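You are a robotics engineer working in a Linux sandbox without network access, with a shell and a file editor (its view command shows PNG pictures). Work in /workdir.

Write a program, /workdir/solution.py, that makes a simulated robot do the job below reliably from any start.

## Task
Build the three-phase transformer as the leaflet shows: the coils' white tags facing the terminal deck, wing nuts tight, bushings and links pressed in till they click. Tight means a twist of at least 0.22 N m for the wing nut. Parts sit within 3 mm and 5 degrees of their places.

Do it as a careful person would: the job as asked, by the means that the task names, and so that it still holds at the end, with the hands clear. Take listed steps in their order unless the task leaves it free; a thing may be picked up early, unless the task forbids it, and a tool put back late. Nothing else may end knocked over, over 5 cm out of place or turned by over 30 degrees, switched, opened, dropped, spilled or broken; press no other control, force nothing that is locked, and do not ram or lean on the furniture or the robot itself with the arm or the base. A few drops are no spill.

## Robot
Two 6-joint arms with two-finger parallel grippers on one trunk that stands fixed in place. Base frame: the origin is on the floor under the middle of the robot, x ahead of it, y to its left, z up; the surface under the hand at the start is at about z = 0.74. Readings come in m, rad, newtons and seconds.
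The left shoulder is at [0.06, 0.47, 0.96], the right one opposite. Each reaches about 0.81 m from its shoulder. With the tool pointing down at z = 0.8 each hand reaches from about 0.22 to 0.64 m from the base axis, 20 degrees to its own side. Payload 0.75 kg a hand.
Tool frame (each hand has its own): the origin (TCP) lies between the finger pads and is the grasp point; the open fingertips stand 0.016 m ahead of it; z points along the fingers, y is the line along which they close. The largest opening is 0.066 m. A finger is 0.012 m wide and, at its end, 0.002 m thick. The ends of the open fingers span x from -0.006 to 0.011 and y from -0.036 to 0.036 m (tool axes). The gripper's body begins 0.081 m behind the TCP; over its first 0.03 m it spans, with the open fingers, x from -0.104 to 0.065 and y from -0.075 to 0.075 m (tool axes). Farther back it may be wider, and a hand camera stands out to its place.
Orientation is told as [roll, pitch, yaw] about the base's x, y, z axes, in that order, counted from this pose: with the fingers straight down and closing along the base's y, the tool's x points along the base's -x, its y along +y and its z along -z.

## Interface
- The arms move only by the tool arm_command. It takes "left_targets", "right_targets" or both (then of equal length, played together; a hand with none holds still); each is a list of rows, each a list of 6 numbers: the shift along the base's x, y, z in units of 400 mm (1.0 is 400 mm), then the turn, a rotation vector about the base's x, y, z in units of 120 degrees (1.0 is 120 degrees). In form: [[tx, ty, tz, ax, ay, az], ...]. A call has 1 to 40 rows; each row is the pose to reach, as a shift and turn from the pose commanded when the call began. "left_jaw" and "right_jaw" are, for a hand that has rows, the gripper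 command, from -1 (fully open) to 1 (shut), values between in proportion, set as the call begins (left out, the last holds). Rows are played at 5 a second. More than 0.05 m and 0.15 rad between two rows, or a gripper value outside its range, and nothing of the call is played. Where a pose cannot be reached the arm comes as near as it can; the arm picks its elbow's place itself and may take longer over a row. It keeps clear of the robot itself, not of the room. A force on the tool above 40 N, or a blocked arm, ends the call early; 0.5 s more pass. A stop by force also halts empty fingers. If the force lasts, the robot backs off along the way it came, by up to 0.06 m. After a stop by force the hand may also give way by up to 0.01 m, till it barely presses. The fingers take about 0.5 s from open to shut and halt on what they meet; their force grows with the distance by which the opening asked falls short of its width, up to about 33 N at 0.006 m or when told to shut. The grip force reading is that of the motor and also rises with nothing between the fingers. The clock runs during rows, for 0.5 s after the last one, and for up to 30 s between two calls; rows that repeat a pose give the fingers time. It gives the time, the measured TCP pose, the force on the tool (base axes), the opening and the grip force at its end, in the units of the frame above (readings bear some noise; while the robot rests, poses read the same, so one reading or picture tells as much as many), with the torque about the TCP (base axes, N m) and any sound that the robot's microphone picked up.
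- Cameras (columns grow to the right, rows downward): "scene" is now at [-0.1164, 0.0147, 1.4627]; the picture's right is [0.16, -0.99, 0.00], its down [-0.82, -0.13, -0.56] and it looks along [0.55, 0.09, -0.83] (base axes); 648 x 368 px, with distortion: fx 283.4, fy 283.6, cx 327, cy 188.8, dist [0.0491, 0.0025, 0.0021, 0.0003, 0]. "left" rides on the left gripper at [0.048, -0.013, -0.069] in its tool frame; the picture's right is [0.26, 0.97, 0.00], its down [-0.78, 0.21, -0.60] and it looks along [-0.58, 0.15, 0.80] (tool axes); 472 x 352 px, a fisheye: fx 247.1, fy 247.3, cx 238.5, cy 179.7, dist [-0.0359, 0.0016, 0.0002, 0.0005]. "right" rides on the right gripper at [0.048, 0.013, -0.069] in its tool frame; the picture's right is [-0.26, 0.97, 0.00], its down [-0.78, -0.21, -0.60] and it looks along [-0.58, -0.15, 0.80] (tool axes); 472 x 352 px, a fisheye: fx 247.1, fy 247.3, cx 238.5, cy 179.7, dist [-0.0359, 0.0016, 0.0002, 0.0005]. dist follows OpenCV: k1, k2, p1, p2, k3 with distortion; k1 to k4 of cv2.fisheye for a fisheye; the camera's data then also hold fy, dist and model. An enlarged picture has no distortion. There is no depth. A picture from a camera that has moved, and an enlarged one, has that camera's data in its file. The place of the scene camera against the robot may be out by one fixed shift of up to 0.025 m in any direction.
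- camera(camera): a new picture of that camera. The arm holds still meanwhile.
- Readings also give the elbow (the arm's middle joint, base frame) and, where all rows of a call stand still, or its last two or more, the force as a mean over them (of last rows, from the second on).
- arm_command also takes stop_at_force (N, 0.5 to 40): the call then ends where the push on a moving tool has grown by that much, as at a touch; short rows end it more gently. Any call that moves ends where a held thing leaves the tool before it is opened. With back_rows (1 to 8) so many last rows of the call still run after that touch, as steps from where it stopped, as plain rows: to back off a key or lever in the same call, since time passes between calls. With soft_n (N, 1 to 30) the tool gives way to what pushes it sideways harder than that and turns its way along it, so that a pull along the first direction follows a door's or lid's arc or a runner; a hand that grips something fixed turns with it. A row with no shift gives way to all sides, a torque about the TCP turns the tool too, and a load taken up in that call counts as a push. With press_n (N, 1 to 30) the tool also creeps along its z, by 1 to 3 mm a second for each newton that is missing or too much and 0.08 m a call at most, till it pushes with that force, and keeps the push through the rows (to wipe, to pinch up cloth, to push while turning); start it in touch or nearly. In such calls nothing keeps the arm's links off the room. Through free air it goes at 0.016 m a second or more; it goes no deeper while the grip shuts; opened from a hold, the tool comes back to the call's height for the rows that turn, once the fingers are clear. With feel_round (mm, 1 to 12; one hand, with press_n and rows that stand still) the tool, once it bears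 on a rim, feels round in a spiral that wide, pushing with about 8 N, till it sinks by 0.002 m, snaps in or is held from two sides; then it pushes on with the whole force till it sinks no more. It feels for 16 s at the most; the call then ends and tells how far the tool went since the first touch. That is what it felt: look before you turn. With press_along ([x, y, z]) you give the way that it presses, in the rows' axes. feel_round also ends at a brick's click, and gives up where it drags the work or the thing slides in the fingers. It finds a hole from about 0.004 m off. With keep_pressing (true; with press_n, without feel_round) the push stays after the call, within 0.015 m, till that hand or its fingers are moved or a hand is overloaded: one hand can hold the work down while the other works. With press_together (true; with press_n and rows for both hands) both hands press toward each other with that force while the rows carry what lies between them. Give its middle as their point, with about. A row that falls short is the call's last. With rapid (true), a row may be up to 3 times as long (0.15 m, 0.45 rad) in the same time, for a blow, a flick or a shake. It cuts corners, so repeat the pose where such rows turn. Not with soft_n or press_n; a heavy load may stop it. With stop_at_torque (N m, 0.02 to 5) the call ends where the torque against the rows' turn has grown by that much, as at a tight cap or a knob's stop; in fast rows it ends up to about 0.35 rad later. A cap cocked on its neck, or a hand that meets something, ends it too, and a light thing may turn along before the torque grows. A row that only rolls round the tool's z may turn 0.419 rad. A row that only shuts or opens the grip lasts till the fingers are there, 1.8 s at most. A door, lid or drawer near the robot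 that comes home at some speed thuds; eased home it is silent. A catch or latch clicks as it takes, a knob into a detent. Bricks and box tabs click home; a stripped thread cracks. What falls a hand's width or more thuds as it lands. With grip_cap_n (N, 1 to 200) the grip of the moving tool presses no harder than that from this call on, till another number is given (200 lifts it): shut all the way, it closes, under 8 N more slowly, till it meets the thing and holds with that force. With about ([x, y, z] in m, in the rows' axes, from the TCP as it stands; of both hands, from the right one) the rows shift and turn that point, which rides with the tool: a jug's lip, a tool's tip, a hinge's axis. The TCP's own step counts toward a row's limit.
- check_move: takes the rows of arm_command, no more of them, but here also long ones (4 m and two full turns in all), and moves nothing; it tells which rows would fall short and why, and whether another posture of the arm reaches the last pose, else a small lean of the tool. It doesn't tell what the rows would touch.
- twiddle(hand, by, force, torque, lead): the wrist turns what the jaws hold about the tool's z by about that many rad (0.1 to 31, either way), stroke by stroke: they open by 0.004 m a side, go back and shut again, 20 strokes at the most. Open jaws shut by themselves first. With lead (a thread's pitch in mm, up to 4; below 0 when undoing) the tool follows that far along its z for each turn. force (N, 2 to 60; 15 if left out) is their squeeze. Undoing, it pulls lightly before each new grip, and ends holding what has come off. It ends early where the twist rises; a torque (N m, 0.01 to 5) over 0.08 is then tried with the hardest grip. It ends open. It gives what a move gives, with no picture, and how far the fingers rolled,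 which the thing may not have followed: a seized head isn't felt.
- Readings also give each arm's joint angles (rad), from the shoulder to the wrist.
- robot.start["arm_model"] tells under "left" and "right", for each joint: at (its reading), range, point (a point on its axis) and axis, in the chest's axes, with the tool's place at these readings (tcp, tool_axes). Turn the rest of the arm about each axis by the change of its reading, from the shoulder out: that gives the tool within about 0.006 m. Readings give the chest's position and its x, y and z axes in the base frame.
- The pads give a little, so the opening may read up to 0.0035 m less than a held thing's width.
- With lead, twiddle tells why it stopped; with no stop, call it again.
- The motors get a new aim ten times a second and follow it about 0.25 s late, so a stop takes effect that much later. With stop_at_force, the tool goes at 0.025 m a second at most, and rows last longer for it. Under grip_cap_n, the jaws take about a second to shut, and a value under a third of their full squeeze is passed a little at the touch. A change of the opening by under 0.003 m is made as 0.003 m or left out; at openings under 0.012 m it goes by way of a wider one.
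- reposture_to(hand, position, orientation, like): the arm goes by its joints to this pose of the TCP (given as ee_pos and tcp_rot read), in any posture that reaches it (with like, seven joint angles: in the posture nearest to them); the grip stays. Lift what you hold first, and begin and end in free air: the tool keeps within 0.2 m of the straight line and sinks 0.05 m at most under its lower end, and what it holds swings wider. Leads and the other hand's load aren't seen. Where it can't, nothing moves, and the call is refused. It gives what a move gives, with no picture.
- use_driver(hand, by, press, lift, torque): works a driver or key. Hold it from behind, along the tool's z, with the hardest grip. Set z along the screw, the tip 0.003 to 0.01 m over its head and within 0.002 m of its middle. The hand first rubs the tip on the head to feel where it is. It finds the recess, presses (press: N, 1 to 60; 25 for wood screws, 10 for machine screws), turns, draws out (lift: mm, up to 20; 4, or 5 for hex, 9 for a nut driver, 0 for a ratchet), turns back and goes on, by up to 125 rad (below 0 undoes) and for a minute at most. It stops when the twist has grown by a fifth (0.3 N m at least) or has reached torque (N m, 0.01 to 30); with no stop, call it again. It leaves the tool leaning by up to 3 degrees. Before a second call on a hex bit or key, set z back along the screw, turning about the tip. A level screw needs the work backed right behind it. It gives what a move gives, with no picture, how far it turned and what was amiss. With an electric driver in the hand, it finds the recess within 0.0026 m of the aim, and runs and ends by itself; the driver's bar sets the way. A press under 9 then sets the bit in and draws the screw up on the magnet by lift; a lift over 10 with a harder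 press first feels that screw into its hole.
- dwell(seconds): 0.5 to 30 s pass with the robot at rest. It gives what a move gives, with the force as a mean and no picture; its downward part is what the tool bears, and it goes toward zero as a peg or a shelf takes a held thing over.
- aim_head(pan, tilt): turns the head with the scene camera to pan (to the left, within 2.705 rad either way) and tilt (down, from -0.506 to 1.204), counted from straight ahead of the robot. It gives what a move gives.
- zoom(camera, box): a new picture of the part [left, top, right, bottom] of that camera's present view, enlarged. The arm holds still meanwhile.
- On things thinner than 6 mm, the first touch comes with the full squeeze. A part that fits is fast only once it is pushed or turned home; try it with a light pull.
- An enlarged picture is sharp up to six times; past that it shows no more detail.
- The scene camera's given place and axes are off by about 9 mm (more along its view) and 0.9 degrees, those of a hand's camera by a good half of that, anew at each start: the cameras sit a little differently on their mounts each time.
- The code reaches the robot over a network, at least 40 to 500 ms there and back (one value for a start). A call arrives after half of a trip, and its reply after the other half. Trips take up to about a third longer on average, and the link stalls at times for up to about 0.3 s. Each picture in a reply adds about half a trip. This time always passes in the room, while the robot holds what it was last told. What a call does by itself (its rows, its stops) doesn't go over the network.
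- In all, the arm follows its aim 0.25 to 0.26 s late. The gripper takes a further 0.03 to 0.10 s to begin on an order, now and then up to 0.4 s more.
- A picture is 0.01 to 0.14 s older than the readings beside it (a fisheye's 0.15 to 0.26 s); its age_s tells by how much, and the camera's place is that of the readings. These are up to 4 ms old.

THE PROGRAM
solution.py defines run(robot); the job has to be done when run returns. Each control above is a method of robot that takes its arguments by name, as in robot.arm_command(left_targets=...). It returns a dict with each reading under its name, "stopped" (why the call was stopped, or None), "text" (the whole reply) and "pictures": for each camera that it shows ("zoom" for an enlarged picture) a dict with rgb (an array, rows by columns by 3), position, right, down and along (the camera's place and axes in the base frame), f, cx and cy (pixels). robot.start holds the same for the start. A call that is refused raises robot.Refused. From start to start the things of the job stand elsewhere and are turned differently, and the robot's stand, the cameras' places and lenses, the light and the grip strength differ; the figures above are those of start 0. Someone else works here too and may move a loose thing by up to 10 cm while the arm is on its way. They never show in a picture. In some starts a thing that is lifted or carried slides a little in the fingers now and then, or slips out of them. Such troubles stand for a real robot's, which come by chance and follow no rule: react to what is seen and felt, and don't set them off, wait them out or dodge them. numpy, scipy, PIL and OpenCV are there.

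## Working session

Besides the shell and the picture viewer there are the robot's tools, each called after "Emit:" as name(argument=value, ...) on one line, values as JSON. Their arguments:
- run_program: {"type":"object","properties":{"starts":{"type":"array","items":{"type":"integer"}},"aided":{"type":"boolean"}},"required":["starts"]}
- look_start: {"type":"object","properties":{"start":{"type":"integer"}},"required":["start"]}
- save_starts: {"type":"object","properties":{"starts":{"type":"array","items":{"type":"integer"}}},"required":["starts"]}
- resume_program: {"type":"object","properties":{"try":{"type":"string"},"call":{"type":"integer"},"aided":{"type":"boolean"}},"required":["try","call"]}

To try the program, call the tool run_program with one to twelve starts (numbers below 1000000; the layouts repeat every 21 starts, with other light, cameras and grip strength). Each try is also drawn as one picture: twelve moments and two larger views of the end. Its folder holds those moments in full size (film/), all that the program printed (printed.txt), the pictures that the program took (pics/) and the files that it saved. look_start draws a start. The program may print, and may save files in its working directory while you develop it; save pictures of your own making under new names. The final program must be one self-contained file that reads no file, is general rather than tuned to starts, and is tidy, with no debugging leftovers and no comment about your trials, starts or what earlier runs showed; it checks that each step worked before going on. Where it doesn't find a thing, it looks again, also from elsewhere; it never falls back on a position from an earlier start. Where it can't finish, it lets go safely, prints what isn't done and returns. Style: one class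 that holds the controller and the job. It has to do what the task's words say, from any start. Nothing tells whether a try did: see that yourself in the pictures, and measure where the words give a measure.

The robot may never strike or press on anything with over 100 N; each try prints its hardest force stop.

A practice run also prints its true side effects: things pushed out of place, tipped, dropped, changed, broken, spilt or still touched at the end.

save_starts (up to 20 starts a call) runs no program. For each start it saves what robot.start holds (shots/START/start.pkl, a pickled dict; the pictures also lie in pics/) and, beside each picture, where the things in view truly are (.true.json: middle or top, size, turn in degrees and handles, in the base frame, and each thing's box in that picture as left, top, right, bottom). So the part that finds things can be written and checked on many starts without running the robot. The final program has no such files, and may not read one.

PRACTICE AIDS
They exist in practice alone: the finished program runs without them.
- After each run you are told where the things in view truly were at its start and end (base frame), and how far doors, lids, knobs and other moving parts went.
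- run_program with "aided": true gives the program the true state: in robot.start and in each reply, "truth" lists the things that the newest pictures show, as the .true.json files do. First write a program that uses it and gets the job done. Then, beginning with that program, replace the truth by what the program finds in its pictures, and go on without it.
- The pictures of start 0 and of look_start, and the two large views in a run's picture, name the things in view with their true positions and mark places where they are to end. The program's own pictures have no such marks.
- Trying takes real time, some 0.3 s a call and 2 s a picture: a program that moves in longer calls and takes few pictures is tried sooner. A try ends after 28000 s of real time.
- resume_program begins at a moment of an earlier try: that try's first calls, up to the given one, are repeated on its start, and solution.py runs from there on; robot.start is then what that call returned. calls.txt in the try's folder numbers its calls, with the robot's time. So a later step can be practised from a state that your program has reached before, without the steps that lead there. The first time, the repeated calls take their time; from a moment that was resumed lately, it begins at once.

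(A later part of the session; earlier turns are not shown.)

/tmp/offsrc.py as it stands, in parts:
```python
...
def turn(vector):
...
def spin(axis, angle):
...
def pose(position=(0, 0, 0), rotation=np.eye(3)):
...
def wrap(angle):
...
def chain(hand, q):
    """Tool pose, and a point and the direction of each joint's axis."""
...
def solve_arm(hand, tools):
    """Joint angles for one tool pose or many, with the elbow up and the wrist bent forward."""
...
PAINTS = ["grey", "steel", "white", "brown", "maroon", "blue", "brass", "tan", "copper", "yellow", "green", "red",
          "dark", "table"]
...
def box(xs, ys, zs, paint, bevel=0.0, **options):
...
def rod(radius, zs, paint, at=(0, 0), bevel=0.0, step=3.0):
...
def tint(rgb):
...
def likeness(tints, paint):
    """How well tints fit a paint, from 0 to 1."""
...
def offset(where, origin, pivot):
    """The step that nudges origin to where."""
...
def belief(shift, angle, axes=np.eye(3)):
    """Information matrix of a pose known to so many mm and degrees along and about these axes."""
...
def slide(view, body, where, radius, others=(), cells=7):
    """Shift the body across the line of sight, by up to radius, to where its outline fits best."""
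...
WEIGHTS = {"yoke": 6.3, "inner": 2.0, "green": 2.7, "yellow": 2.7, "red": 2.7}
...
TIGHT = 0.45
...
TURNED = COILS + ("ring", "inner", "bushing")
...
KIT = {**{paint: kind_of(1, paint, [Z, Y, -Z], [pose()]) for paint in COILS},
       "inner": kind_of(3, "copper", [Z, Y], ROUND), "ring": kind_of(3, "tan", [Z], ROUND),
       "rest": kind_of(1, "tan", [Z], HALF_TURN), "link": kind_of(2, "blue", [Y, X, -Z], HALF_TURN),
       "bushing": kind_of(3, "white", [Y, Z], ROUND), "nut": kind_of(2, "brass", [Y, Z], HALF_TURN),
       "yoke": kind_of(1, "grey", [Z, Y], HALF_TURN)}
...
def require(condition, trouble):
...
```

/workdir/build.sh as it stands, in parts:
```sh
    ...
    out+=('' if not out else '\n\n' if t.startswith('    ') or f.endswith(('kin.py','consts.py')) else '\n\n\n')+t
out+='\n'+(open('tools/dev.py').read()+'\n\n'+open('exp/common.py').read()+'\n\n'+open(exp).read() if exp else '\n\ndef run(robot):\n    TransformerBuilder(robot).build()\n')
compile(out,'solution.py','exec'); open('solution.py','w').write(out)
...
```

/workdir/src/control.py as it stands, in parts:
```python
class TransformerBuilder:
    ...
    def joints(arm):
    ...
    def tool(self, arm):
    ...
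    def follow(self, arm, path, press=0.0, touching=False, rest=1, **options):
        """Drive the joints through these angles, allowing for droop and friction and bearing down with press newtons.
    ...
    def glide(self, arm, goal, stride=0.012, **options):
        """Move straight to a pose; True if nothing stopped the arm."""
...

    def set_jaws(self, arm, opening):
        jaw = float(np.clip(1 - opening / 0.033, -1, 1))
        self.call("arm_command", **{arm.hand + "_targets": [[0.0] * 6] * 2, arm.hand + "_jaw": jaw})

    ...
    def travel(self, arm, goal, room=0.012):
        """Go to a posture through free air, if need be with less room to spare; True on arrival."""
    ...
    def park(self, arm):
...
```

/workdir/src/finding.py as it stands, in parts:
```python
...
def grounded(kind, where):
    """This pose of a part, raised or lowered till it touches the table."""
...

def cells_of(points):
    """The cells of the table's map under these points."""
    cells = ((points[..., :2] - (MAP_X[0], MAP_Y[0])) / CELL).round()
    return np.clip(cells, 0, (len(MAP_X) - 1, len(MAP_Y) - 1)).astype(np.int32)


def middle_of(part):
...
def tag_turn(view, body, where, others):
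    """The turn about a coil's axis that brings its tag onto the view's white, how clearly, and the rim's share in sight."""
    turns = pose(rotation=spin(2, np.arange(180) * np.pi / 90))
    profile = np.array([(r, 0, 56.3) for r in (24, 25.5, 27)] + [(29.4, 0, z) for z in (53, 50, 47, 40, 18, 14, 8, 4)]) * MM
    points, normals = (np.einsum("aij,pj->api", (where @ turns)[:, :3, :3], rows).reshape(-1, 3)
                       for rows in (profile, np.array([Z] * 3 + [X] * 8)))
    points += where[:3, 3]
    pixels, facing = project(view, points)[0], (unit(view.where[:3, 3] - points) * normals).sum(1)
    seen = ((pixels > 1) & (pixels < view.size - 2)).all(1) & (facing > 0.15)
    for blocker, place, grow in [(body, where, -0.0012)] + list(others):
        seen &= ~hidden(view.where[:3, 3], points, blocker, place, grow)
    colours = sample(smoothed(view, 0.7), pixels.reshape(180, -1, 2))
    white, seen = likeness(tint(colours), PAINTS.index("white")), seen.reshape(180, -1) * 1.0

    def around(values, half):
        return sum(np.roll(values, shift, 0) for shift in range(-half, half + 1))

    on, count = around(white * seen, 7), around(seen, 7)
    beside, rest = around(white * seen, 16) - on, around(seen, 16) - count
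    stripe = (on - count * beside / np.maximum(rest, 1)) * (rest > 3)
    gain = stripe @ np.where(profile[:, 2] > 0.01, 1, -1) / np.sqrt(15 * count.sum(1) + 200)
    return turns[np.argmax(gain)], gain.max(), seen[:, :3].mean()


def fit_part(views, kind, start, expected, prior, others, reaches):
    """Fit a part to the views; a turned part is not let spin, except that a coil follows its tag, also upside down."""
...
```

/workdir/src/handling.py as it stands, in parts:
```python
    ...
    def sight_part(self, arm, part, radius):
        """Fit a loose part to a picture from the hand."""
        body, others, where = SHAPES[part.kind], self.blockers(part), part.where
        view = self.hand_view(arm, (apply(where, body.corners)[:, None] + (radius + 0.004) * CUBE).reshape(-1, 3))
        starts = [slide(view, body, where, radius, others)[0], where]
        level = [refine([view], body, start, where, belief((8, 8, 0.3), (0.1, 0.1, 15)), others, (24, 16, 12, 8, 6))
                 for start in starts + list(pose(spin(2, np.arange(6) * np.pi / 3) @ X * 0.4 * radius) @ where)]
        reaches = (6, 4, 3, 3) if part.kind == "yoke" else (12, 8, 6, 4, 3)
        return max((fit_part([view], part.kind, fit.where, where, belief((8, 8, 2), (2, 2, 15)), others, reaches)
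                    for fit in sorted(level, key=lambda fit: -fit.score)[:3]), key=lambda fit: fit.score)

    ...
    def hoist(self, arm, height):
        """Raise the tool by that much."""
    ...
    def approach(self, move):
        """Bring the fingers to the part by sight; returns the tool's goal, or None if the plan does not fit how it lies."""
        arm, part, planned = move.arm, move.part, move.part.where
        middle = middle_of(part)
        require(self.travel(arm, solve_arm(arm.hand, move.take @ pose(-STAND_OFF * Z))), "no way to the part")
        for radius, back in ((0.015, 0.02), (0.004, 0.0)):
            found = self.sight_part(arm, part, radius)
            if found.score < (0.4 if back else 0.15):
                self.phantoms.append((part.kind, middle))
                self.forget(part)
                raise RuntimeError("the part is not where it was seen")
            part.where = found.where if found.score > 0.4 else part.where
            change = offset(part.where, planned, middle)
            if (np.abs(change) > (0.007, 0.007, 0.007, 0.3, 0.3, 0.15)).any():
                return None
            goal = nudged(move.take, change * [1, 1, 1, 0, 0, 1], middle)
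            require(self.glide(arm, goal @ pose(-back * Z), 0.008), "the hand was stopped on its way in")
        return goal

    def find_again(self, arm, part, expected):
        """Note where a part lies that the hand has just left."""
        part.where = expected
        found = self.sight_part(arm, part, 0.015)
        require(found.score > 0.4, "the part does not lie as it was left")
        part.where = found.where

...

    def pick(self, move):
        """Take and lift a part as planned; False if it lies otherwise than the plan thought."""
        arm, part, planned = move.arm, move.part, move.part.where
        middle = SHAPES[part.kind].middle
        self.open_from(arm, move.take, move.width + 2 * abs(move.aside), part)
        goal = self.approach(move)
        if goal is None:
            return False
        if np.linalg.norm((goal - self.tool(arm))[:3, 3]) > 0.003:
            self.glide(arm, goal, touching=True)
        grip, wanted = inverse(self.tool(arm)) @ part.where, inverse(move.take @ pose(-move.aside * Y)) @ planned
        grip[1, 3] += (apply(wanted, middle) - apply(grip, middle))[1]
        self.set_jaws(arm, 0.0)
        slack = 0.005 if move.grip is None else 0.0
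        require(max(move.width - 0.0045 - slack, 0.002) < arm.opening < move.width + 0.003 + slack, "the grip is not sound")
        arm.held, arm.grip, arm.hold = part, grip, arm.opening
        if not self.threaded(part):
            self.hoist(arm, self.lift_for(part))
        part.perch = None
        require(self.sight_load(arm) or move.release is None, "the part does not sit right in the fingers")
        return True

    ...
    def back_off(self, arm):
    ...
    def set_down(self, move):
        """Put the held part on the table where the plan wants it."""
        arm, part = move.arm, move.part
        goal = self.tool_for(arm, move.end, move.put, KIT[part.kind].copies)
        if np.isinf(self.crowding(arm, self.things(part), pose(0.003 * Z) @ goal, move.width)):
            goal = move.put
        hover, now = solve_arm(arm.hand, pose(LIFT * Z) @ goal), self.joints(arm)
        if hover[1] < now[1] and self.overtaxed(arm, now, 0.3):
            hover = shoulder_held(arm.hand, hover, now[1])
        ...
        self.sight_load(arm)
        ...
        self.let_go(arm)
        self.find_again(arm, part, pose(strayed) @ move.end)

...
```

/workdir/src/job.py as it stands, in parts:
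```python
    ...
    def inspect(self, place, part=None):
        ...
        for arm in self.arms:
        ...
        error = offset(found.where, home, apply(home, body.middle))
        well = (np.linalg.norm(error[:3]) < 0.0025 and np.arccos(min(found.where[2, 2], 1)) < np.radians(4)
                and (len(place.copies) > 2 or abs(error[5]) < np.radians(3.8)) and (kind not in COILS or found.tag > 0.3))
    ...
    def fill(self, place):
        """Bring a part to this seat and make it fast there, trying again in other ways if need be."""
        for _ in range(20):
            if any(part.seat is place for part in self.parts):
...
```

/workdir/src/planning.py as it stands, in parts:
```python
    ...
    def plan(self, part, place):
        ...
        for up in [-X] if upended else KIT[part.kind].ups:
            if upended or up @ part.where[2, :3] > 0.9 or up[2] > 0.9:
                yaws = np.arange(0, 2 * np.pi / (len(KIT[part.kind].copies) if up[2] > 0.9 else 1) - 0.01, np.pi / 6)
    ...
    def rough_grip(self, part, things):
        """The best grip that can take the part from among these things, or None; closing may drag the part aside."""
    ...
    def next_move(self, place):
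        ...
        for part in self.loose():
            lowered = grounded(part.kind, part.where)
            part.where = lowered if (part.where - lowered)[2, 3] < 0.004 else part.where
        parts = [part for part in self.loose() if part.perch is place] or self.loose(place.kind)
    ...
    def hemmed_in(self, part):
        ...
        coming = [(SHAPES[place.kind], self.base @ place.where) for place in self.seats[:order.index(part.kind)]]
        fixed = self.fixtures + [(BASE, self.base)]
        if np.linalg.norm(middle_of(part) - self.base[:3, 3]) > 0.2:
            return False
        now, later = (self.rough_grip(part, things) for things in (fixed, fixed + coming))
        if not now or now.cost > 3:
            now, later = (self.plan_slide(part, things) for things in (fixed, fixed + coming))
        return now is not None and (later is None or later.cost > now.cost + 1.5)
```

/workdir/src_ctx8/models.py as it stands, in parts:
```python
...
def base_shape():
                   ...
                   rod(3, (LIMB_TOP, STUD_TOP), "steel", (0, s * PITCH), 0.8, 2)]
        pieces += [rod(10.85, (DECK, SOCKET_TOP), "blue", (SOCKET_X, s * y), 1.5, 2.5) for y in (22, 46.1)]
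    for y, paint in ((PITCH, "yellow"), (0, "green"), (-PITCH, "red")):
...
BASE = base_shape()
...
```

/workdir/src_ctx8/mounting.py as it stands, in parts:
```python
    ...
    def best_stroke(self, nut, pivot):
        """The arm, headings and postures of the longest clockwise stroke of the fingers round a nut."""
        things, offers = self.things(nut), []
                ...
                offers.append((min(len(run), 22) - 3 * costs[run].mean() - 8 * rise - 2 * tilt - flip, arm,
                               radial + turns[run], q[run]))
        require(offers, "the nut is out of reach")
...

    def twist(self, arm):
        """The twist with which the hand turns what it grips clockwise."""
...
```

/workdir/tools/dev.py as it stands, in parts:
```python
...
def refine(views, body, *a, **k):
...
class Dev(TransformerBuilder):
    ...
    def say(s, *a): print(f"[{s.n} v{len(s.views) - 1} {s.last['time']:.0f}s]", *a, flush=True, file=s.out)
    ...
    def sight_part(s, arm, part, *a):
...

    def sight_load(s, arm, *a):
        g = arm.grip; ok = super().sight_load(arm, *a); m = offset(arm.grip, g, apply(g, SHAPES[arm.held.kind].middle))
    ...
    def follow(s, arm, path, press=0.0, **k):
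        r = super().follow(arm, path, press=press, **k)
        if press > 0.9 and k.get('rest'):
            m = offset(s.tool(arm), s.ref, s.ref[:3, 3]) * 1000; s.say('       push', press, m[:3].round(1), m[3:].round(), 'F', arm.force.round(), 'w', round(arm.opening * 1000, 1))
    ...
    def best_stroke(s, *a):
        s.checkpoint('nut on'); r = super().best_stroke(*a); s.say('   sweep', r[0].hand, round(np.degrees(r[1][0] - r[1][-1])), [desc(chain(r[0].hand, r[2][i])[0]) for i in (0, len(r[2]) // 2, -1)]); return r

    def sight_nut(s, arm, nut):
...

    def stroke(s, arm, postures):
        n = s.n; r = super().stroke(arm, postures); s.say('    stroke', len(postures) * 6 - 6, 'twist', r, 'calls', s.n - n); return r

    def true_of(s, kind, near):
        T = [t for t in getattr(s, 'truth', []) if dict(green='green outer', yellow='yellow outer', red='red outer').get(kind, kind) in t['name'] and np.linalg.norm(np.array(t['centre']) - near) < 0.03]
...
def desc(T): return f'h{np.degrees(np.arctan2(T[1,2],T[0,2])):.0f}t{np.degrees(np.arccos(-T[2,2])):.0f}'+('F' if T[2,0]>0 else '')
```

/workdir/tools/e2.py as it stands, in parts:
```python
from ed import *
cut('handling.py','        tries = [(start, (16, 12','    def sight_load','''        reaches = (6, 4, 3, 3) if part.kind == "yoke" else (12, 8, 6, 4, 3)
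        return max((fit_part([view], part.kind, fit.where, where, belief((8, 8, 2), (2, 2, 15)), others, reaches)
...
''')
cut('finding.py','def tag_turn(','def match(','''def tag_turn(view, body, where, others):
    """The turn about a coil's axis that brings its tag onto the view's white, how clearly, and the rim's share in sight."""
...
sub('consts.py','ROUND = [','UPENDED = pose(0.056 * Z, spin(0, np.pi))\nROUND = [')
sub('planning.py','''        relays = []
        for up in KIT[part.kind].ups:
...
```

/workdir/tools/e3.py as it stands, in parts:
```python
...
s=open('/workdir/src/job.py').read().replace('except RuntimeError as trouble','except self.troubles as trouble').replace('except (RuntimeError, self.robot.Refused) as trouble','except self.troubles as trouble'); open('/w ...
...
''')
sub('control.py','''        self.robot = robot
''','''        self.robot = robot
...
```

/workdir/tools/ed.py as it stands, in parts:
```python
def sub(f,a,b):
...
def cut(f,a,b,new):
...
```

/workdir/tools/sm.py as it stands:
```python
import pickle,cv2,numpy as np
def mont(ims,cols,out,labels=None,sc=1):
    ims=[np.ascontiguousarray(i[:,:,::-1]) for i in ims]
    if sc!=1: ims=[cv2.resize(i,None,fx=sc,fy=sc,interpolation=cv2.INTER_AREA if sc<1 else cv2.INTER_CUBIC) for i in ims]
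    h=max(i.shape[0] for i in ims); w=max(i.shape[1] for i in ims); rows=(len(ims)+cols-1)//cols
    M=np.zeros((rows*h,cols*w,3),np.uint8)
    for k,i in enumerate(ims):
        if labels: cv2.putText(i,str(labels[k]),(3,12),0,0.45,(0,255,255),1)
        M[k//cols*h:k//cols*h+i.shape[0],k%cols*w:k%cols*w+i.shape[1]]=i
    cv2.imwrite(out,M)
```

```bash
cd /workdir && cp -r src src_ctx9
cat tools/nuts.py | head -30; cd tools && python nuts.py 025_start4 2>&1 | cut -c1-220 | head -60; cat ed.py; cat pl1.py
```

```text
"""nt.py run...: nut strokes with raw and corrected twist"""
from off import *
import re
for run in sys.argv[1:]:
    L=pickle.load(open(f'../runs/{run}/log.pkl','rb')); S=open(f'../runs/{run}/say.txt').read().split('\n'); out=[]
    for l in S:
        m=re.match(r'\[(\d+) v',l)
        if not m: continue
        n=int(m.group(1))
        if 'sweep' in l:
            h=l.split('sweep')[1].split()[0]; s=at(run,n); side=list(SIDE).index(h); arm=s.arms[side]; piv=(s.base@s.open_seats(['nut'])[0].where)[:3,3]; print(run,' '.join(out)); out=['\n'+l[l.index('sweep'):][:16]]; last=None; act=True
        elif ' nut True' in l and 'INSPECT' not in l and out:
            yaw,z=map(float,re.search(r'yaw (\S+) z (\S+)',l).groups())
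            if last is not None: out.append(f'>{(last-yaw+10)%180-10:.0f} z{z}|')
            last=yaw
        elif 'shut w' in l and out: n0=n; w=float(l.split('shut w')[1].split()[0])
        elif ' stroke ' in l:
            raw=[];cor=[]
            for e in L[n0:n-1]:
                r=e['reply']; T=chain(h,e['motors'][side]+arm.offsets)[0]; F=np.array(r[h+'_ft_force']); raw.append(r[h+'_torque'][2]); cor.append(raw[-1]+np.cross(T[:3,3]-piv,F)[2])
            out.append(f'w{w:.0f}'+(f' n{len(raw)} {max(raw):.2f}/{max(cor):.2f}' if len(raw)>1 else ''))
    print(' '.join(out))
025_start4 
025_start4 
sweep left 72 [' w15 >53 z6.5| w33 >73 z6.2| w15 >73 z6.1| w15 >35 z6.0| w33 >72 z5.8| w15 >70 z5.8| w14 >41 z5.6| w33 >73 z5.0| w15 >73 z5.0| w15 >29 z5.0| w34 >73 z4.6| w15 >72 z4.7| w15 >32 z4.5| w33 >72 z4.1| w15 >75

sweep right 96 [ w24 >93 z6.4| w32 >91 z6.2| w15 >99 z6.2| w31 n31 0.17/0.11 >152 z5.6| w31 n2 0.56/0.56 >19 z5.6| >0 z5.6| w32 n3 0.52/0.53 >33 z5.5| >0 z5.5| w25 >122 z5.0| w33 >43 z5.0| w14 >139 z4.4| w33 >43 z4.6| w1
def sub(f,a,b):
    f='/workdir/'+(f if '/' in f else 'src/'+f); s=open(f).read(); assert s.count(a)==1,(f,a,s.count(a)); open(f,'w').write(s.replace(a,b))
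def cut(f,a,b,new):
    f='/workdir/'+(f if '/' in f else 'src/'+f); s=open(f).read(); i=s.index(a); j=s.index(b,i) if b else len(s); open(f,'w').write(s[:i]+new+s[j:])
"""dry run of the whole plan on the offline layouts"""
from off import *
def do(m):
    if m.stroke is not None: m.part.where=pose(m.stroke)@m.part.where; return f'[S {m.part.kind[:3]} {m.cost:.1f} {m.arm.hand[0]}{desc(m.take)} w{m.width*1000:.0f} {m.stroke[0]*100:.0f},{m.stroke[1]*100:.0f}]'
    m.part.where=m.end
    return f'[R {m.part.kind[:3]} {m.cost:.1f} {desc(m.take)} r{np.degrees(np.arcsin(m.take[2,1])):.0f} w{m.width*1000:.0f}]' if m.grip is None else '' if m.release else 'v'
for k in sys.argv[1:]:
    s=offline(int(k)) if ':' not in k else at(k.split(':')[0],int(k.split(':')[1])); t0=time.time(); out=[]
    for p in s.loose(): p.where=grounded(p.kind,p.where)
    for _ in range(8):
        H=[p for p in s.loose() if p.kind!='rest' and s.hemmed_in(p)]; m=next(filter(None,map(s.plan_shift,H)),None)
        if H: out.append('EARLY '+','.join(p.kind for p in H)+(do(m) if m else ':none'))
        if not m: break
    for place in s.open_seats():
        o=place.kind[:3]
        for i in range(12):
            m=s.next_move(place)
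            if m is None:
                p=(s.loose(place.kind) or [None])[0]
                if p: o+=f':NONE({middle_of(p)[:2]})'; p.where=s.base@place.where; p.seat=place
                break
            o+=do(m)
            if m.release:
                o+=f'{m.cost-RELAY_COST:.0f}'+(f'd{m.release.gap*1000:.0f}' if m.release.gap else '')+(f'({desc(m.put)} L{m.release.lean})' if place.kind=='yoke' else ''); m.part.where=s.base@place.where; m.part.seat=place; break
        out.append(o)
    print(k,' '.join(out),f't{time.time()-t0:.0f}',flush=True)
```

```bash
cd /workdir/tools && python nuts.py 025_start4 025_start2 025_start0 025_start8 2>&1 | fold -w 250 | head -50; cat off.py
```

```text
025_start4 
025_start4 
sweep left 72 [' w15 >53 z6.5| w33 >73 z6.2| w15 >73 z6.1| w15 >35 z6.0| w33 >72 z5.8| w15 >70 z5.8| w14 >41 z5.6| w33 >73 z5.0| w15 >73 z5.0| w15 >29 z5.0| w34 >73 z4.6| w15 >72 z4.7| w15 >32 z4.5| w33 >72 z4.1| w15 >75 z4.3| w14 >33 z4.0| w34 >72 z
3.5| w15 >74 z3.7| w15 >41 z3.7| w35 >72 z3.2| w15 >74 z3.1| w15 >35 z3.0| w34 >69 z3.0| w15 >73 z2.4| w15 >35 z2.6| w35 >72 z2.1| w15 >76 z2.3| w15 >35 z2.0| w35 >72 z1.8| w15 n2 0.14/0.14 >75 z1.7| w15 >35 z1.5| w35 >72 z1.2| w15 >77 z1.1| w15 >27 
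z1.0| w35 >73 z0.8| w15 >63 z0.8|

sweep right 96 [ w24 >93 z6.4| w32 >91 z6.2| w15 >99 z6.2| w31 n31 0.17/0.11 >152 z5.6| w31 n2 0.56/0.56 >19 z5.6| >0 z5.6| w32 n3 0.52/0.53 >33 z5.5| >0 z5.5| w25 >122 z5.0| w33 >43 z5.0| w14 >139 z4.4| w33 >43 z4.6| w15 >135 z4.1| w32 n18 0.27/0.27
 >17 z4.2| w32 >161 z3.5| w33 >46 z3.3| w14 >141 z3.1| w33 >96 z2.9| w14 >99 z2.3| w33 n15 0.12/0.12 >101 z2.3| w25 n31 0.12/0.12 >91 z2.1| w3 n4 0.17/0.00 >28 z2.1| w0 >94 z2.4| w0 >135 z2.3| w31 >70 z2.0| w33 >43 z2.2| w14 >139 z1.6| w33 n20 0.14/0
.14 >42 z1.4| w25 n31 0.12/0.11 >143 z1.2| w34 >31 z0.8| w25 >22 z1.2|
025_start2 
025_start2 
sweep left 156 [ w32 n52 0.35/0.35 >145 z6.3| w15 >132 z5.9| w12 n16 0.32/0.07 >37 z6.1| w15 >126 z5.6| w14 >154 z5.2| w15 >-9 z4.5| w15 >1 z3.9| w15 >2 z3.6| w15 >-3 z3.2| w15 >2 z2.6| w15 >1 z2.0| w15 >-2 z1.7| w15 n32 0.14/0.14 >-1 z0.9| w12 n2 0.
64/0.61 >108 z0.9|

sweep left 108 [ w15 >115 z6.1| w33 >99 z6.0| w14 >107 z5.5| w32 >115 z5.1| w14 >80 z5.1| w15 >140 z4.7| w34 >105 z4.2| w14 >108 z4.2| w15 >149 z3.5| w34 >105 z3.2| w14 >107 z2.9| w14 >155 z2.6| w34 >102 z2.0| w15 >107 z2.1| w15 >142 z1.5| w34 >103 z
1.3| w14 >110 z0.9| w14 >156 z0.7| w35 n5 0.48/0.49 >21 z0.5|
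025_start0 
025_start0 
sweep right 96 [ w15 w33 >18 z4.7| w15 >62 z4.3| w32 >159 z3.9| w15 >41 z4.0| w15 >141 z3.7| w33 n26 0.15/0.16 >49 z3.5| w24 >135 z3.1| w34 >46 z3.0| w15 >128 z2.6| w15 >41 z2.5| w15 >140 z1.9| w15 >41 z2.1| w15 >143 z1.7| w34 n5 0.10/0.11 >46 z1.4| 
w24 >129 z1.1| w15 >36 z0.9| w33 >147 z0.5| w33 n16 0.13/0.13 >47 z0.4| w24 >131 z0.0| w15 >41 z0.1| w15 >142 z-0.2| w33 >44 z-0.6| w15 >99 z-0.6|

sweep right 156  w15 >157 z5.2| w15 >1 z4.6| w15 >0 z4.0| w15 >1 z3.6| w15 >-1 z3.0| w15 >0 z2.6| w15 >0 z1.9| w15 >0 z1.7| w15 >1 z1.0| w15 >-2 z0.8| w15 >1 z0.2| w15 >0 z-0.2| w15 n3 0.46/0.47 >37 z-0.2|
025_start8 
025_start8 
sweep left 120 [ w32 >123 z6.0| w15 >95 z6.0| w15 >143 z5.2| w32 >124 z4.9| w15 >97 z4.7| w15 >140 z4.3| w33 >123 z3.8| w15 >103 z3.7| w15 >132 z3.5| w33 >121 z3.0| w15 >102 z2.8| w15 >139 z2.3| w34 >122 z2.1| w15 >95 z1.8| w14 >147 z0.9| w33 >126 z1
.0| w15 >89 z0.9| w14 >140 z0.4|

sweep right 108  w15 >94 z5.9| w15 >144 z5.4| w33 >103 z5.1| w14 >109 z4.7| w14 >152 z4.3| w34 >107 z4.1| w15 >107 z3.7| w15 >148 z3.3| w35 >111 z3.0| w15 w15 >64 z2.2| w34 >32 z2.3| w15 >149 z1.9| w34 >101 z1.5| w14 >110 z1.3| w15 >152 z0.7| w34 >10
9 z0.5| w15 >87 z0.1| w15 >155 z0.1|
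"""offline planner harness: s=offline(k) gives a builder with the surveyed layout k"""
import os,sys,subprocess,pickle,time
src=''
for f in 'head kin shapes vision models consts grips finding control survey planning handling mounting job'.split():
    if os.path.exists(f'/workdir/src/{f}.py'): src+=open(f'/workdir/src/{f}.py').read()+'\n\n'
open('/tmp/offsrc.py','w').write(src); exec(compile(src,'/tmp/offsrc.py','exec'))
from sm import mont
np.set_printoptions(suppress=True,linewidth=170,precision=3)
def offline(k):
    st=pickle.load(open(f'/workdir/shots/{k}/start.pkl','rb')); s=TransformerBuilder(SimpleNamespace(start=st,Refused=KeyError))
    s.base,P,s.top=pickle.load(open(f'/workdir/v/lay{k}.pkl','rb')); s.fixtures=[PLATFORM,(LEAFLET,s.base)]
    s.parts=[SimpleNamespace(kind=p.kind,where=resting(p.kind,KIT[p.kind].ups[0],middle_of(p),np.arctan2(p.where[1,0],p.where[0,0])),seat=None,perch=None) for p in P]
    return s
def desc(T): return f'h{np.degrees(np.arctan2(T[1,2],T[0,2])):.0f}t{np.degrees(np.arccos(-T[2,2])):.0f}'+('F' if T[2,0]>0 else '')
def at(run,call):
    """state of a run at a call (from the last checkpoint, log and views)"""
    import glob; d=f'/workdir/runs/{run}/'; n=max(k for k in (int(f.split('_')[-1][:-4]) for f in glob.glob(d+'ckpt_*')) if k<=call)
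    s=TransformerBuilder.__new__(TransformerBuilder); vars(s).update(pickle.load(open(d+f'ckpt_{n}.pkl','rb'))); s.reserved=[]
    if n<call:
        L=pickle.load(open(d+'log.pkl','rb')); V=[v for v in pickle.load(open(d+'views.pkl','rb')) if v['n']<=call][-1]
        s.take_readings([e['reply'] for e in L[:call] if 'left_ee_pos' in e['reply']][-1])
        for a,h in zip(s.arms,V['held']):
            if h: a.held=min(s.loose(h[0]),key=lambda p:np.linalg.norm(p.where[:3,3]-s.tool(a)[:3,3])); a.grip=h[1]
    return s
```

```bash
cd /workdir/tools && cat > /tmp/e1.py <<'E'
from ed import *
# tag brightness
sub('finding.py','''    white, seen = likeness(tint(colours), PAINTS.index("white")), seen.reshape(180, -1) * 1.0
''','''    white = likeness(tint(colours), PAINTS.index("white")) * np.clip((colours.min(-1) - 0.15) * 6, 0, 1)
    seen = seen.reshape(180, -1) * 1.0
''')
sub('handling.py','''            change = offset(part.where, planned, middle)
''','''            change = offset(part.where, planned, middle)
            if move.grip is None and part.kind in TURNED and abs(planned[2, 2]) > 0.9:
                change[5] = 0.0
''')
# bolts
sub('models.py','''        pieces += [rod(10.85,''','''        pieces += [box((x - 6, x + 6), (s * 109 - 6, s * 109 + 6), (12, 16.5), "grey", seen=False) for x in (25, -109)]
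        pieces += [rod(10.85,''')
# lying nut
sub('finding.py','''def cells_of(points):''','''def rocked(kind, where, angles):
    """The poses of a wing nut that lies on its side, rocked by these angles from level; any other pose stays as it is."""
    if kind != "nut" or abs(where[2, 1]) < 0.8:
        return [where]
    return [where @ pose(rotation=spin(2, angle - np.arctan(where[2, 0] / where[2, 1]))) for angle in angles]


def cells_of(points):''')
cut('handling.py','''        starts = [slide(view, body, where, radius, others)[0], where]''','''    def sight_load''','''        shifts = list(pose(spin(2, np.arange(6) * np.pi / 3) @ X * 0.4 * radius)) + [pose()]
        level = [(refine([view], body, start, lie, belief((8, 8, 0.3), (0.1, 0.1, 15)), others, (24, 16, 12, 8, 6)), lie)
                 for lie in rocked(part.kind, where, (-0.2, 0.0, 0.2))
                 for start in [slide(view, body, lie, radius, others)[0]] + [shift @ lie for shift in shifts]]
        reaches = (6, 4, 3, 3) if part.kind == "yoke" else (12, 8, 6, 4, 3)
        return max((fit_part([view], part.kind, fit.where, lie, belief((8, 8, 2), (2, 2, 15)), others, reaches)
                    for fit, lie in sorted(level, key=lambda entry: -entry[0].score)[:3]), key=lambda fit: fit.score)

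''')
sub('planning.py','''            lowered = grounded(part.kind, part.where)
''','''            part.where = rocked(part.kind, part.where, [0.0])[0]
            lowered = grounded(part.kind, part.where)
''')
sub('planning.py','''            if upended or up @ part.where[2, :3] > 0.9 or up[2] > 0.9:''','''            if upended or up[2] > 0.9 or ((part.where @ KIT[part.kind].copies)[:, 2, :3] @ up).max() > 0.9:''')
# hemmed in
cut('planning.py','''        fixed = self.fixtures + [(BASE, self.base)]
        if np.linalg.norm(middle_of(part)''',None,'''        if np.linalg.norm(middle_of(part) - self.base[:3, 3]) > 0.2:
            return False
        later = self.rough_grip(part, self.fixtures + [(BASE, self.base)] + coming)
        return later is None or later.cost > 3
''')
# slides
cut('handling.py','''    def find_again''','''    def pick(''','''    def find_again(self, arm, part, guesses, radius):
        """Note where a part lies that the hand has just left, trying these poses in turn."""
        for part.where in guesses:
            found = self.sight_part(arm, part, radius)
            if found.score > 0.4:
                part.where = found.where
                return
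        raise RuntimeError("the part does not lie as it was left")

    def slide_along(self, move):
        """Press the fingertips on a part's top and slide it over the table, leading by as much as the soft arm lags."""
        arm, part, force = move.arm, move.part, 10 + 0.8 * WEIGHTS.get(move.part.kind, 0.0)
        self.set_jaws(arm, move.width)
        goal = self.approach(move)
        if goal is None:
            return
        goal, aim, lead = pose(-0.002 * Z) @ goal, np.zeros(3), np.zeros(3)
        self.glide(arm, goal, touching=True)
        for step in [*np.linspace(0, move.stroke, int(np.linalg.norm(move.stroke) / 0.012) + 2), move.stroke]:
            path, aim = solve_arm(arm.hand, pose(np.linspace(aim, step + lead, 4)[1:]) @ goal), step + lead
            stopped = self.follow(arm, list(path), press=force, touching=True, rest=0)
            lag = step + (goal - self.tool(arm))[:3, 3]
            lead += 0.7 * lag * [1, 1, 0]
            if stopped or lag[2] > 0.006 or np.linalg.norm(lead) > 0.06:
                break
        for share in (1.0, 0.001):
            self.follow(arm, [self.joints(arm)], press=share * force, touching=True)
        moved = pose((self.tool(arm) - goal)[:3, 3] * [1, 1, 0])
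        self.hoist(arm, 0.015 + max(-self.height(arm, goal), 0))
        self.back_off(arm)
        self.find_again(arm, part, [moved @ part.where, part.where], 0.025)

''')
sub('handling.py','self.find_again(arm, part, pose(strayed) @ move.end)','self.find_again(arm, part, [pose(strayed) @ move.end], 0.015)')
sub('job.py','for _ in range(20):','for _ in range(30):')
sub('job.py','''        well = (np.linalg.norm(error[:3]) < 0.0025 and np''','''        well = (np.linalg.norm(error[:3] * [1, 1, 0.6]) < 0.0025 and np''')
# nuts
sub('mounting.py','"""The arm, headings and postures of the longest','"""The arm, headings and tool poses of the longest')
sub('mounting.py','radial + turns[run], q[run]))','radial + turns[run], tools[run]))')
cut('mounting.py','''    def twist(self, arm):''',None,'''    def twist(self, arm, pivot):
        """The twist with which the hand turns what it grips clockwise about the upright through the pivot."""
        return (arm.torque + np.cross(self.tool(arm)[:3, 3] - pivot, arm.force))[2]

    def stroke(self, arm, tools, pivot, low):
        """Grip the nut and turn it through these tool poses, in short steps if it is low; True if it resists as tight."""
        self.set_jaws(arm, 0.0)
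        ahead, stopped = list(solve_arm(arm.hand, tools[1:])), None
        while ahead and not stopped and self.twist(arm, pivot) < TIGHT:
            count = 1 if self.twist(arm, pivot) > 0.17 else 2 if low else 7
            stopped, ahead = self.follow(arm, ahead[:count], touching=True), ahead[count:]
        tight = self.twist(arm, pivot) > TIGHT - 0.03 and abs(self.height(arm, tools[0])) < 0.004
        self.set_jaws(arm, 0.048)
        return tight

    def run_down(self, nut, place):
        """Turn a nut that sits on its stud down, stroke by stroke, till it is tight."""
        pivot = (self.base @ place.where)[:3, 3]
        arm, headings, sweep = self.best_stroke(nut, pivot)
        for other in self.arms:
            require(other is arm or self.park(other), "the other arm is in the way")
        self.set_jaws(arm, 0.048)
        over = pose(0.025 * Z) @ sweep[len(sweep) // 2]
        require(self.travel(arm, solve_arm(arm.hand, over)) and self.glide(arm, pose(-0.017 * Z) @ over, 0.008),
                "no way to the nut")
        turned, lost, tight = 0.0, 0, False
        while turned < 24 * np.pi:
            lost = 0 if self.sight_nut(arm, nut) else lost + 1
            require(lost < 3, "the nut is not on its stud")
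            height = np.clip(nut.where[2, 3] - pivot[2], 0, 0.006)
            place.fast = tight and height < 0.0025
            if place.fast:
                break
            tools = pose((height + 0.001) * Z) @ sweep
            wings = wrap(2 * (np.arctan2(nut.where[1, 0], nut.where[0, 0]) - headings)) / 2
            first = np.argmin((wings[:-3] > -1.25) & (wings[:-3] < -0.35))
            at = np.argmin(np.linalg.norm(tools - self.tool(arm), axis=(1, 2)))
            back = tools[np.linspace(at, first, abs(at - first) + 1).round().astype(int)]
            self.follow(arm, list(solve_arm(arm.hand, pose(0.006 * Z) @ back)), rest=0)
            tight = self.settle(arm, tools[first], 0.002) and self.stroke(arm, tools[first:], pivot, height < 0.0025)
            turned += max(headings[first] - headings[-1], 1.0)
        self.glide(arm, pose(0.025 * Z) @ self.tool(arm), 0.008)
        require(place.fast, "the nut does not come tight")
''')
sub('control.py','''    def set_jaws(self''','''    def settle(self, arm, goal, tolerance):
        """Move to a pose and correct what is left, a few times at most; True if it ends within twice the tolerance."""
        for _ in range(3):
            self.glide(arm, goal, 0.005)
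            miss = np.linalg.norm((goal - self.tool(arm))[:3, 3])
            if miss < tolerance:
                break
        return miss < 2 * tolerance

    def set_jaws(self''')
sub('tools/dev.py',"[desc(chain(r[0].hand, r[2][i])[0]) for i in (0, len(r[2]) // 2, -1)]","[desc(r[2][i]) for i in (0, len(r[2]) // 2, -1)]")
cut('tools/dev.py','    def stroke(s','    def true_of','''    def stroke(s, arm, tools, pivot, low):
        n = s.n; s.twists = []; r = super().stroke(arm, tools, pivot, low)
        s.say('    stroke', len(tools) * 6 - 6, 'tight', r, 'twists', np.array(list(dict.fromkeys(np.round(s.twists, 2)))), 'calls', s.n - n, 'dz', round(s.height(arm, tools[0]) * 1000, 1)); return r

    def twist(s, *a):
        t = super().twist(*a); s.twists.append(t); return t

''')
sub('tools/dev.py',"if press > 0.9 and k.get('rest'):","if press > 0.9 and (k.get('rest') or len(path) == 3):")
E
python /tmp/e1.py 2>&1 | tail -3 || true; PYTHONPATH=$PYTHONPATH:. python /tmp/e1.py 2>&1 | tail -3; cd .. && ./build.sh exp/full.py && echo built
```

```text
  File "/tmp/e1.py", line 1, in <module>
    from ed import *
ModuleNotFoundError: No module named 'ed'
built
```

```bash
cd /workdir/tools && (timeout 560 python pl1.py 0 8 1 3 5 > /tmp/a.txt 2>&1 &  timeout 560 python pl1.py 6 7 9 2 4 > /tmp/b.txt 2>&1; wait); cat /tmp/a.txt /tmp/b.txt | cut -c1-700
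```

```text
0 EARLY red[S red 4.8 lh-60t54 w7 0,8] rin1d15 rin1 rinv0 innv0 inn0 innv0 grev0 yel3d30 red[R red 1.3 h-49t43F r-3 w57]0 yok2(h90t45 L0) nut0 nut1 bus0 bus0 bus[R bus 0.3 h60t21 r20 w26]0 lin0 lin0 t48
8 rin1d15 rin0 rinv0 inn0 inn0 inn2d15 grev1 yel0 red2d15 yok[S yok 2.2 rh12t34 w34 -3,-13][S yok 2.9 rh21t20 w39 -0,-10][S yok 2.2 rh42t43F w43 -15,0]8d19(h87t55 L5) nut0 nut0 bus0 bus0 bus0 linv0 lin t15
1 rinv2d15 rinv1d15 rinv0 inn0 inn0 inn[R inn 1.3 h-28t50 r-2 w38]0 grev0 yelv1 red0 yok1(h90t55 L0) nut0 nutv0 bus0 bus0 bus0 lin1 lin[R lin 0.4 h55t8 r6 w45]0 t21
3 rin1d15 rinv2d15 rinv0 inn0 inn2 inn[R inn 1.7 h-53t66 r1 w38]0 grev1 yel[R yel 1.2 h-13t42 r1 w58]1d15 redv0 yok[S yok 3.1 rh-105t2 w40 0,7][S yok 2.8 rh83t31F w44 -9,0]v2(h90t55 L0) nut0 nutv0 bus0 bus0 bus0 lin0 lin1 t29
5 rinv1d15 rin0 rinv0 inn0 inn0 innv0 gre2d15 yelv0 redv0 yokv2(h90t55 L0) nut0 nut0 bus0 bus0 bus1 lin0 lin0 t22
6 EARLY yoke[S yok 3.5 rh12t31 w42 -1,-3] rin1d15 rin0 rinv0 inn0 inn0 inn2d15 gre[R gre 1.5 h-4t47 r-8 w57]3d15 yel0 redv0 yok[R nut 0.6 h68t38 r1 w36][S yok 3.0 rh-2t26F w34 -4,-14][S yok 2.2 rh161t4F w38 -0,-15][S yok 2.9 rh31t13 w39 -3,-10][S yok 3.3 rh-156t8F w37 -5,3]9d19(h87t55 L5) nut0 nut0 bus0 bus1 busv0 lin1 linv0 t30
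7 rin1d15 rin0 rinv0 inn2 inn0 innv0 grev0 yel1 redv0 yok[S yok 2.2 rh-29t24F w35 -13,3]2(h90t55 L0) nut0 nut0 bus0 bus0 bus0 lin0 lin0 t12
9 rin1d15 rin0 rin4d60 inn0 inn0 inn0 gre2 yel0 red2d15 yok[S yok 2.4 rh64t46F w25 -4,-14][S yok 2.3 rh71t37F w44 -13,3]v11d22(h80t46 L10) nut0 nut0 bus0 bus1 busv0 lin0 lin0 t15
2 rin0 rin0 rin2d15 inn0 inn0 inn0 gre1 yel[R yel 1.2 h-28t47F r-1 w57]0 red1 yok[S yok 2.4 rh8t36F w34 -0,-15][S yok 3.1 rh-3t14F w44 3,-12][S yok 3.6 rh8t25 w42 -3,0][R bus 0.1 h-114t7F r-6 w26][S yok 2.5 rh-14t15F w43 -12,0][R yok 0.7 h81t35F r0 w24]2(h-90t25F L0) nutv0 nutv0 bus0 bus0 bus0 linv0 linv0 t30
4 EARLY yoke[S yok 3.5 rh15t30 w37 -1,-5] rin4d60 rin1d15 rinv0 inn1 inn0 innv0 gre3d30 yel4d30 redv0 yok[S yok 2.5 rh26t29 w43 -0,-15][S yok 1.5 rh31t26 w40 -8,-13][S yok 2.9 rh26t27F w42 -2,-7][S yok 3.1 rh-162t10F w41 -8,-2]13d24(h80t56 L15) nut0 nut0 bus0 bus0 bus0 lin0 linv0 t40
```

Emit:
run_program(starts=[8,0,1,3], aided=true)

```text
start 8: the program ran to its end; ended at 2131 s after 1274 calls; force stops 1, the hardest at 40 N; side effects: none; picture: runs/026_start8/film.png
truly, at the start (base frame, m): end ring middle [0.531, 0.27, 0.745], turned -25.0 degrees; inner coil middle [0.602, 0.36, 0.772], turned -166.0 degrees; yellow outer coil middle [0.393, 0.134, 0.768], turned 34.0 degrees; end ring middle [0.634, 0.166, 0.745], turned -54.0 degrees; inner coil middle [0.342, 0.288, 0.772], turned 168.0 degrees; green outer coil middle [0.739, 0.407, 0.768], turned -174.0 degrees; end ring middle [0.283, 0.378, 0.745], turned 90.0 degrees; inner coil middle [0.384, 0.217, 0.772], turned 30.0 degrees; red outer coil middle [0.637, 0.274, 0.768], turned -115.0 degrees; top yoke middle [0.731, -0.291, 0.75], turned 123.0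 degrees; plug-in bushing middle [0.598, -0.333, 0.753], turned 25.0 degrees; plug-in bushing middle [0.382, -0.004, 0.753], turned -149.0 degrees; plug-in bushing middle [0.613, -0.403, 0.753], turned -141.0 degrees; wing nut middle [0.512, -0.159, 0.748], turned -91.0 degrees; star link middle [0.629, -0.055, 0.747], turned 73.0 degrees; wing nut middle [0.456, -0.231, 0.748], turned 122.0 degrees
truly, at the end (base frame, m): end ring middle [0.57, 0.02, 0.779], turned -100.0 degrees; inner coil middle [0.571, -0.048, 0.817], turned -104.0 degrees; yellow outer coil middle [0.57, 0.088, 0.813], turned -89.0 degrees; end ring middle [0.57, -0.048, 0.779], turned 127.0 degrees; inner coil middle [0.569, 0.02, 0.817], turned 19.0 degrees; green outer coil middle [0.57, 0.02, 0.813], turned -88.0 degrees; end ring middle [0.57, 0.089, 0.779], turned 135.0 degrees; inner coil middle [0.57, 0.088, 0.817], turned -147.0 degrees; red outer coil middle [0.571, -0.049, 0.813], turned -90.0 degrees; top yoke middle [0.569, 0.02, 0.862], turned -90.0 degrees; plug-in bushing middle [0.506, 0.02, 0.789], turned -164.0 degrees; plug-in bushing middle [0.506, 0.088, 0.789], turned -149.0 degrees; plug-in bushing middle [0.506, -0.048, 0.789], turned 178.0 degrees; wing nut middle [0.57, -0.048, 0.884], turned 103.0 degrees; star link middle [0.472, -0.014, 0.78], turned 90.0 degrees; wing nut middle [0.57, 0.088, 0.884], turned 112.0 degrees
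inner: the part slipped out of the fingers
green: the part slipped out of the fingers
yoke: the part does not lie as it was left
The transformer is built.

start 0: the program ran to its end; ended at 2849 s after 1478 calls; force stops 0; side effects: none; picture: runs/026_start0/film.png
truly, at the start (base frame, m): end ring middle [0.421, 0.236, 0.745], turned 22.0 degrees; inner coil middle [0.503, 0.188, 0.772], turned 63.0 degrees; yellow outer coil middle [0.601, 0.123, 0.768], turned -165.0 degrees; end ring middle [0.351, 0.111, 0.745], turned 70.0 degrees; inner coil middle [0.625, 0.268, 0.772], turned 170.0 degrees; green outer coil middle [0.544, 0.402, 0.768], turned -27.0 degrees; end ring middle [0.505, 0.278, 0.745], turned -84.0 degrees; inner coil middle [0.452, 0.415, 0.772], turned -179.0 degrees; red outer coil middle [0.641, -0.012, 0.768], turned 44.0 degrees; top yoke middle [0.526, -0.48, 0.75], turned 83.0 degrees; plug-in bushing middle [0.629, -0.204, 0.753], turned -85.0 degrees; plug-in bushing middle [0.537, -0.317, 0.753], turned 82.0 degrees; plug-in bushing middle [0.37, -0.125, 0.753], turned 18.0 degrees; wing nut middle [0.623, -0.274, 0.748], turned -82.0 degrees; star link middle [0.598, -0.411, 0.747], turned -17.0 degrees; wing nut middle [0.362, -0.442, 0.748], turned -126.0 degrees
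truly, at the end (base frame, m): end ring middle [0.57, -0.012, 0.779], turned -111.0 degrees; inner coil middle [0.571, -0.012, 0.817], turned 161.0 degrees; yellow outer coil middle [0.516, 0.102, 0.768], turned -71.0 degrees; end ring middle [0.57, -0.08, 0.779], turned -35.0 degrees; inner coil middle [0.569, -0.149, 0.817], turned 142.0 degrees; green outer coil middle [0.568, -0.08, 0.813], turned -92.0 degrees; end ring middle [0.57, -0.148, 0.779], turned -174.0 degrees; inner coil middle [0.569, -0.081, 0.817], turned 10.0 degrees; red outer coil middle [0.569, -0.148, 0.813], turned -91.0 degrees; top yoke middle [0.571, -0.08, 0.862], turned 90.0 degrees; plug-in bushing middle [0.506, -0.148, 0.789], turned 158.0 degrees; plug-in bushing middle [0.506, -0.08, 0.789], turned 167.0 degrees; plug-in bushing middle [0.506, -0.012, 0.789], turned 166.0 degrees; wing nut middle [0.57, -0.012, 0.884], turned 107.0 degrees; star link middle [0.492, -0.116, 0.775], turned 98.0 degrees; wing nut middle [0.57, -0.148, 0.884], turned -172.0 degrees
red: the part does not lie as it was left
yellow: the part slipped out of the fingers
yellow: the part is not where it was seen
yellow: the part is not where it was seen
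yellow: no part is within reach
red: the part slipped out of the fingers
red: the part does not lie as it was left
link: the part does not sit right
link: the part does not sit right
link: no part is within reach
link: no part is within reach
link: no part is within reach
Not done: yellow, link

start 1: the program ran to its end; ended at 2250 s after 1162 calls; force stops 0; side effects: none; picture: runs/026_start1/film.png
truly, at the start (base frame, m): end ring middle [0.534, 0.268, 0.745], turned -31.0 degrees; inner coil middle [0.569, -0.359, 0.772], turned -69.0 degrees; yellow outer coil middle [0.664, 0.177, 0.768], turned -170.0 degrees; end ring middle [0.551, 0.032, 0.745], turned -59.0 degrees; inner coil middle [0.313, 0.018, 0.772], turned 87.0 degrees; green outer coil middle [0.572, 0.16, 0.768], turned 177.0 degrees; end ring middle [0.426, 0.27, 0.745], turned -109.0 degrees; inner coil middle [0.636, 0.009, 0.772], turned 13.0 degrees; red outer coil middle [0.449, 0.015, 0.768], turned -149.0 degrees; top yoke middle [0.578, -0.495, 0.75], turned -128.0 degrees; plug-in bushing middle [0.336, -0.358, 0.753], turned 45.0 degrees; plug-in bushing middle [0.47, -0.37, 0.753], turned 168.0 degrees; plug-in bushing middle [0.352, -0.46, 0.753], turned 69.0 degrees; wing nut middle [0.293, -0.142, 0.748], turned -51.0 degrees; star link middle [0.42, -0.612, 0.747], turned -121.0 degrees; wing nut middle [0.638, -0.331, 0.748], turned -96.0 degrees
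truly, at the end (base frame, m): end ring middle [0.57, -0.181, 0.779], turned -94.0 degrees; inner coil middle [0.57, -0.18, 0.817], turned -70.0 degrees; yellow outer coil middle [0.569, -0.112, 0.813], turned -92.0 degrees; end ring middle [0.569, -0.248, 0.779], turned 134.0 degrees; inner coil middle [0.57, -0.112, 0.817], turned 88.0 degrees; green outer coil middle [0.57, -0.18, 0.813], turned -91.0 degrees; end ring middle [0.57, -0.112, 0.779], turned -169.0 degrees; inner coil middle [0.571, -0.248, 0.817], turned -59.0 degrees; red outer coil middle [0.571, -0.249, 0.813], turned -90.0 degrees; top yoke middle [0.569, -0.181, 0.862], turned -90.0 degrees; plug-in bushing middle [0.506, -0.248, 0.789], turned -90.0 degrees; plug-in bushing middle [0.506, -0.18, 0.789], turned 122.0 degrees; plug-in bushing middle [0.506, -0.112, 0.789], turned 126.0 degrees; wing nut middle [0.57, -0.112, 0.884], turned 88.0 degrees; star link middle [0.472, -0.146, 0.78], turned 91.0 degrees; wing nut middle [0.57, -0.248, 0.884], turned 11.0 degrees
ring: the part is not where it was seen
yellow: the part does not sit right
bushing: the part does not sit right in the fingers
link: the part does not sit right in the fingers
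The transformer is built.

start 3: the program ran to its end; ended at 1861 s after 1085 calls; force stops 1, the hardest at 40 N; side effects: none; picture: runs/026_start3/film.png
truly, at the start (base frame, m): end ring middle [0.374, 0.116, 0.745], turned 35.0 degrees; inner coil middle [0.67, 0.032, 0.772], turned 35.0 degrees; yellow outer coil middle [0.677, 0.157, 0.768], turned -71.0 degrees; end ring middle [0.538, 0.371, 0.745], turned 15.0 degrees; inner coil middle [0.461, -0.136, 0.772], turned 9.0 degrees; green outer coil middle [0.666, 0.345, 0.768], turned -114.0 degrees; end ring middle [0.441, 0.218, 0.745], turned 153.0 degrees; inner coil middle [0.506, 0.082, 0.772], turned 7.0 degrees; red outer coil middle [0.533, 0.195, 0.768], turned -109.0 degrees; top yoke middle [0.623, -0.464, 0.75], turned 10.0 degrees; plug-in bushing middle [0.42, -0.387, 0.753], turned 173.0 degrees; plug-in bushing middle [0.585, -0.554, 0.753], turned -85.0 degrees; plug-in bushing middle [0.671, -0.32, 0.753], turned 30.0 degrees; wing nut middle [0.369, -0.474, 0.748], turned -99.0 degrees; star link middle [0.536, -0.309, 0.747], turned -12.0 degrees; wing nut middle [0.423, -0.058, 0.748], turned -144.0 degrees
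truly, at the end (base frame, m): end ring middle [0.62, -0.13, 0.779], turned 8.0 degrees; inner coil middle [0.62, -0.197, 0.817], turned -73.0 degrees; yellow outer coil middle [0.621, -0.061, 0.813], turned -90.0 degrees; end ring middle [0.62, -0.063, 0.779], turned -149.0 degrees; inner coil middle [0.619, -0.13, 0.817], turned -123.0 degrees; green outer coil middle [0.619, -0.13, 0.813], turned -90.0 degrees; end ring middle [0.619, -0.198, 0.779], turned 153.0 degrees; inner coil middle [0.62, -0.061, 0.817], turned -63.0 degrees; red outer coil middle [0.62, -0.197, 0.813], turned -88.0 degrees; top yoke middle [0.619, -0.13, 0.862], turned 90.0 degrees; plug-in bushing middle [0.556, -0.13, 0.789], turned 151.0 degrees; plug-in bushing middle [0.556, -0.062, 0.789], turned -155.0 degrees; plug-in bushing middle [0.556, -0.198, 0.789], turned -91.0 degrees; wing nut middle [0.373, -0.51, 0.748], turned -80.0 degrees; star link middle [0.522, -0.096, 0.78], turned 90.0 degrees; wing nut middle [0.482, -0.084, 0.748], turned 76.0 degrees
yoke: the part does not sit right in the fingers
nut: the grip is not sound
nut: the grip is not sound
nut: the grip is not sound
nut: the grip is not sound
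nut: the grip is not sound
nut: the grip is not sound
nut: the grip is not sound
nut: the grip is not sound
bushing: the part does not sit right
link: the part does not sit right
Not done: nut, nut
```

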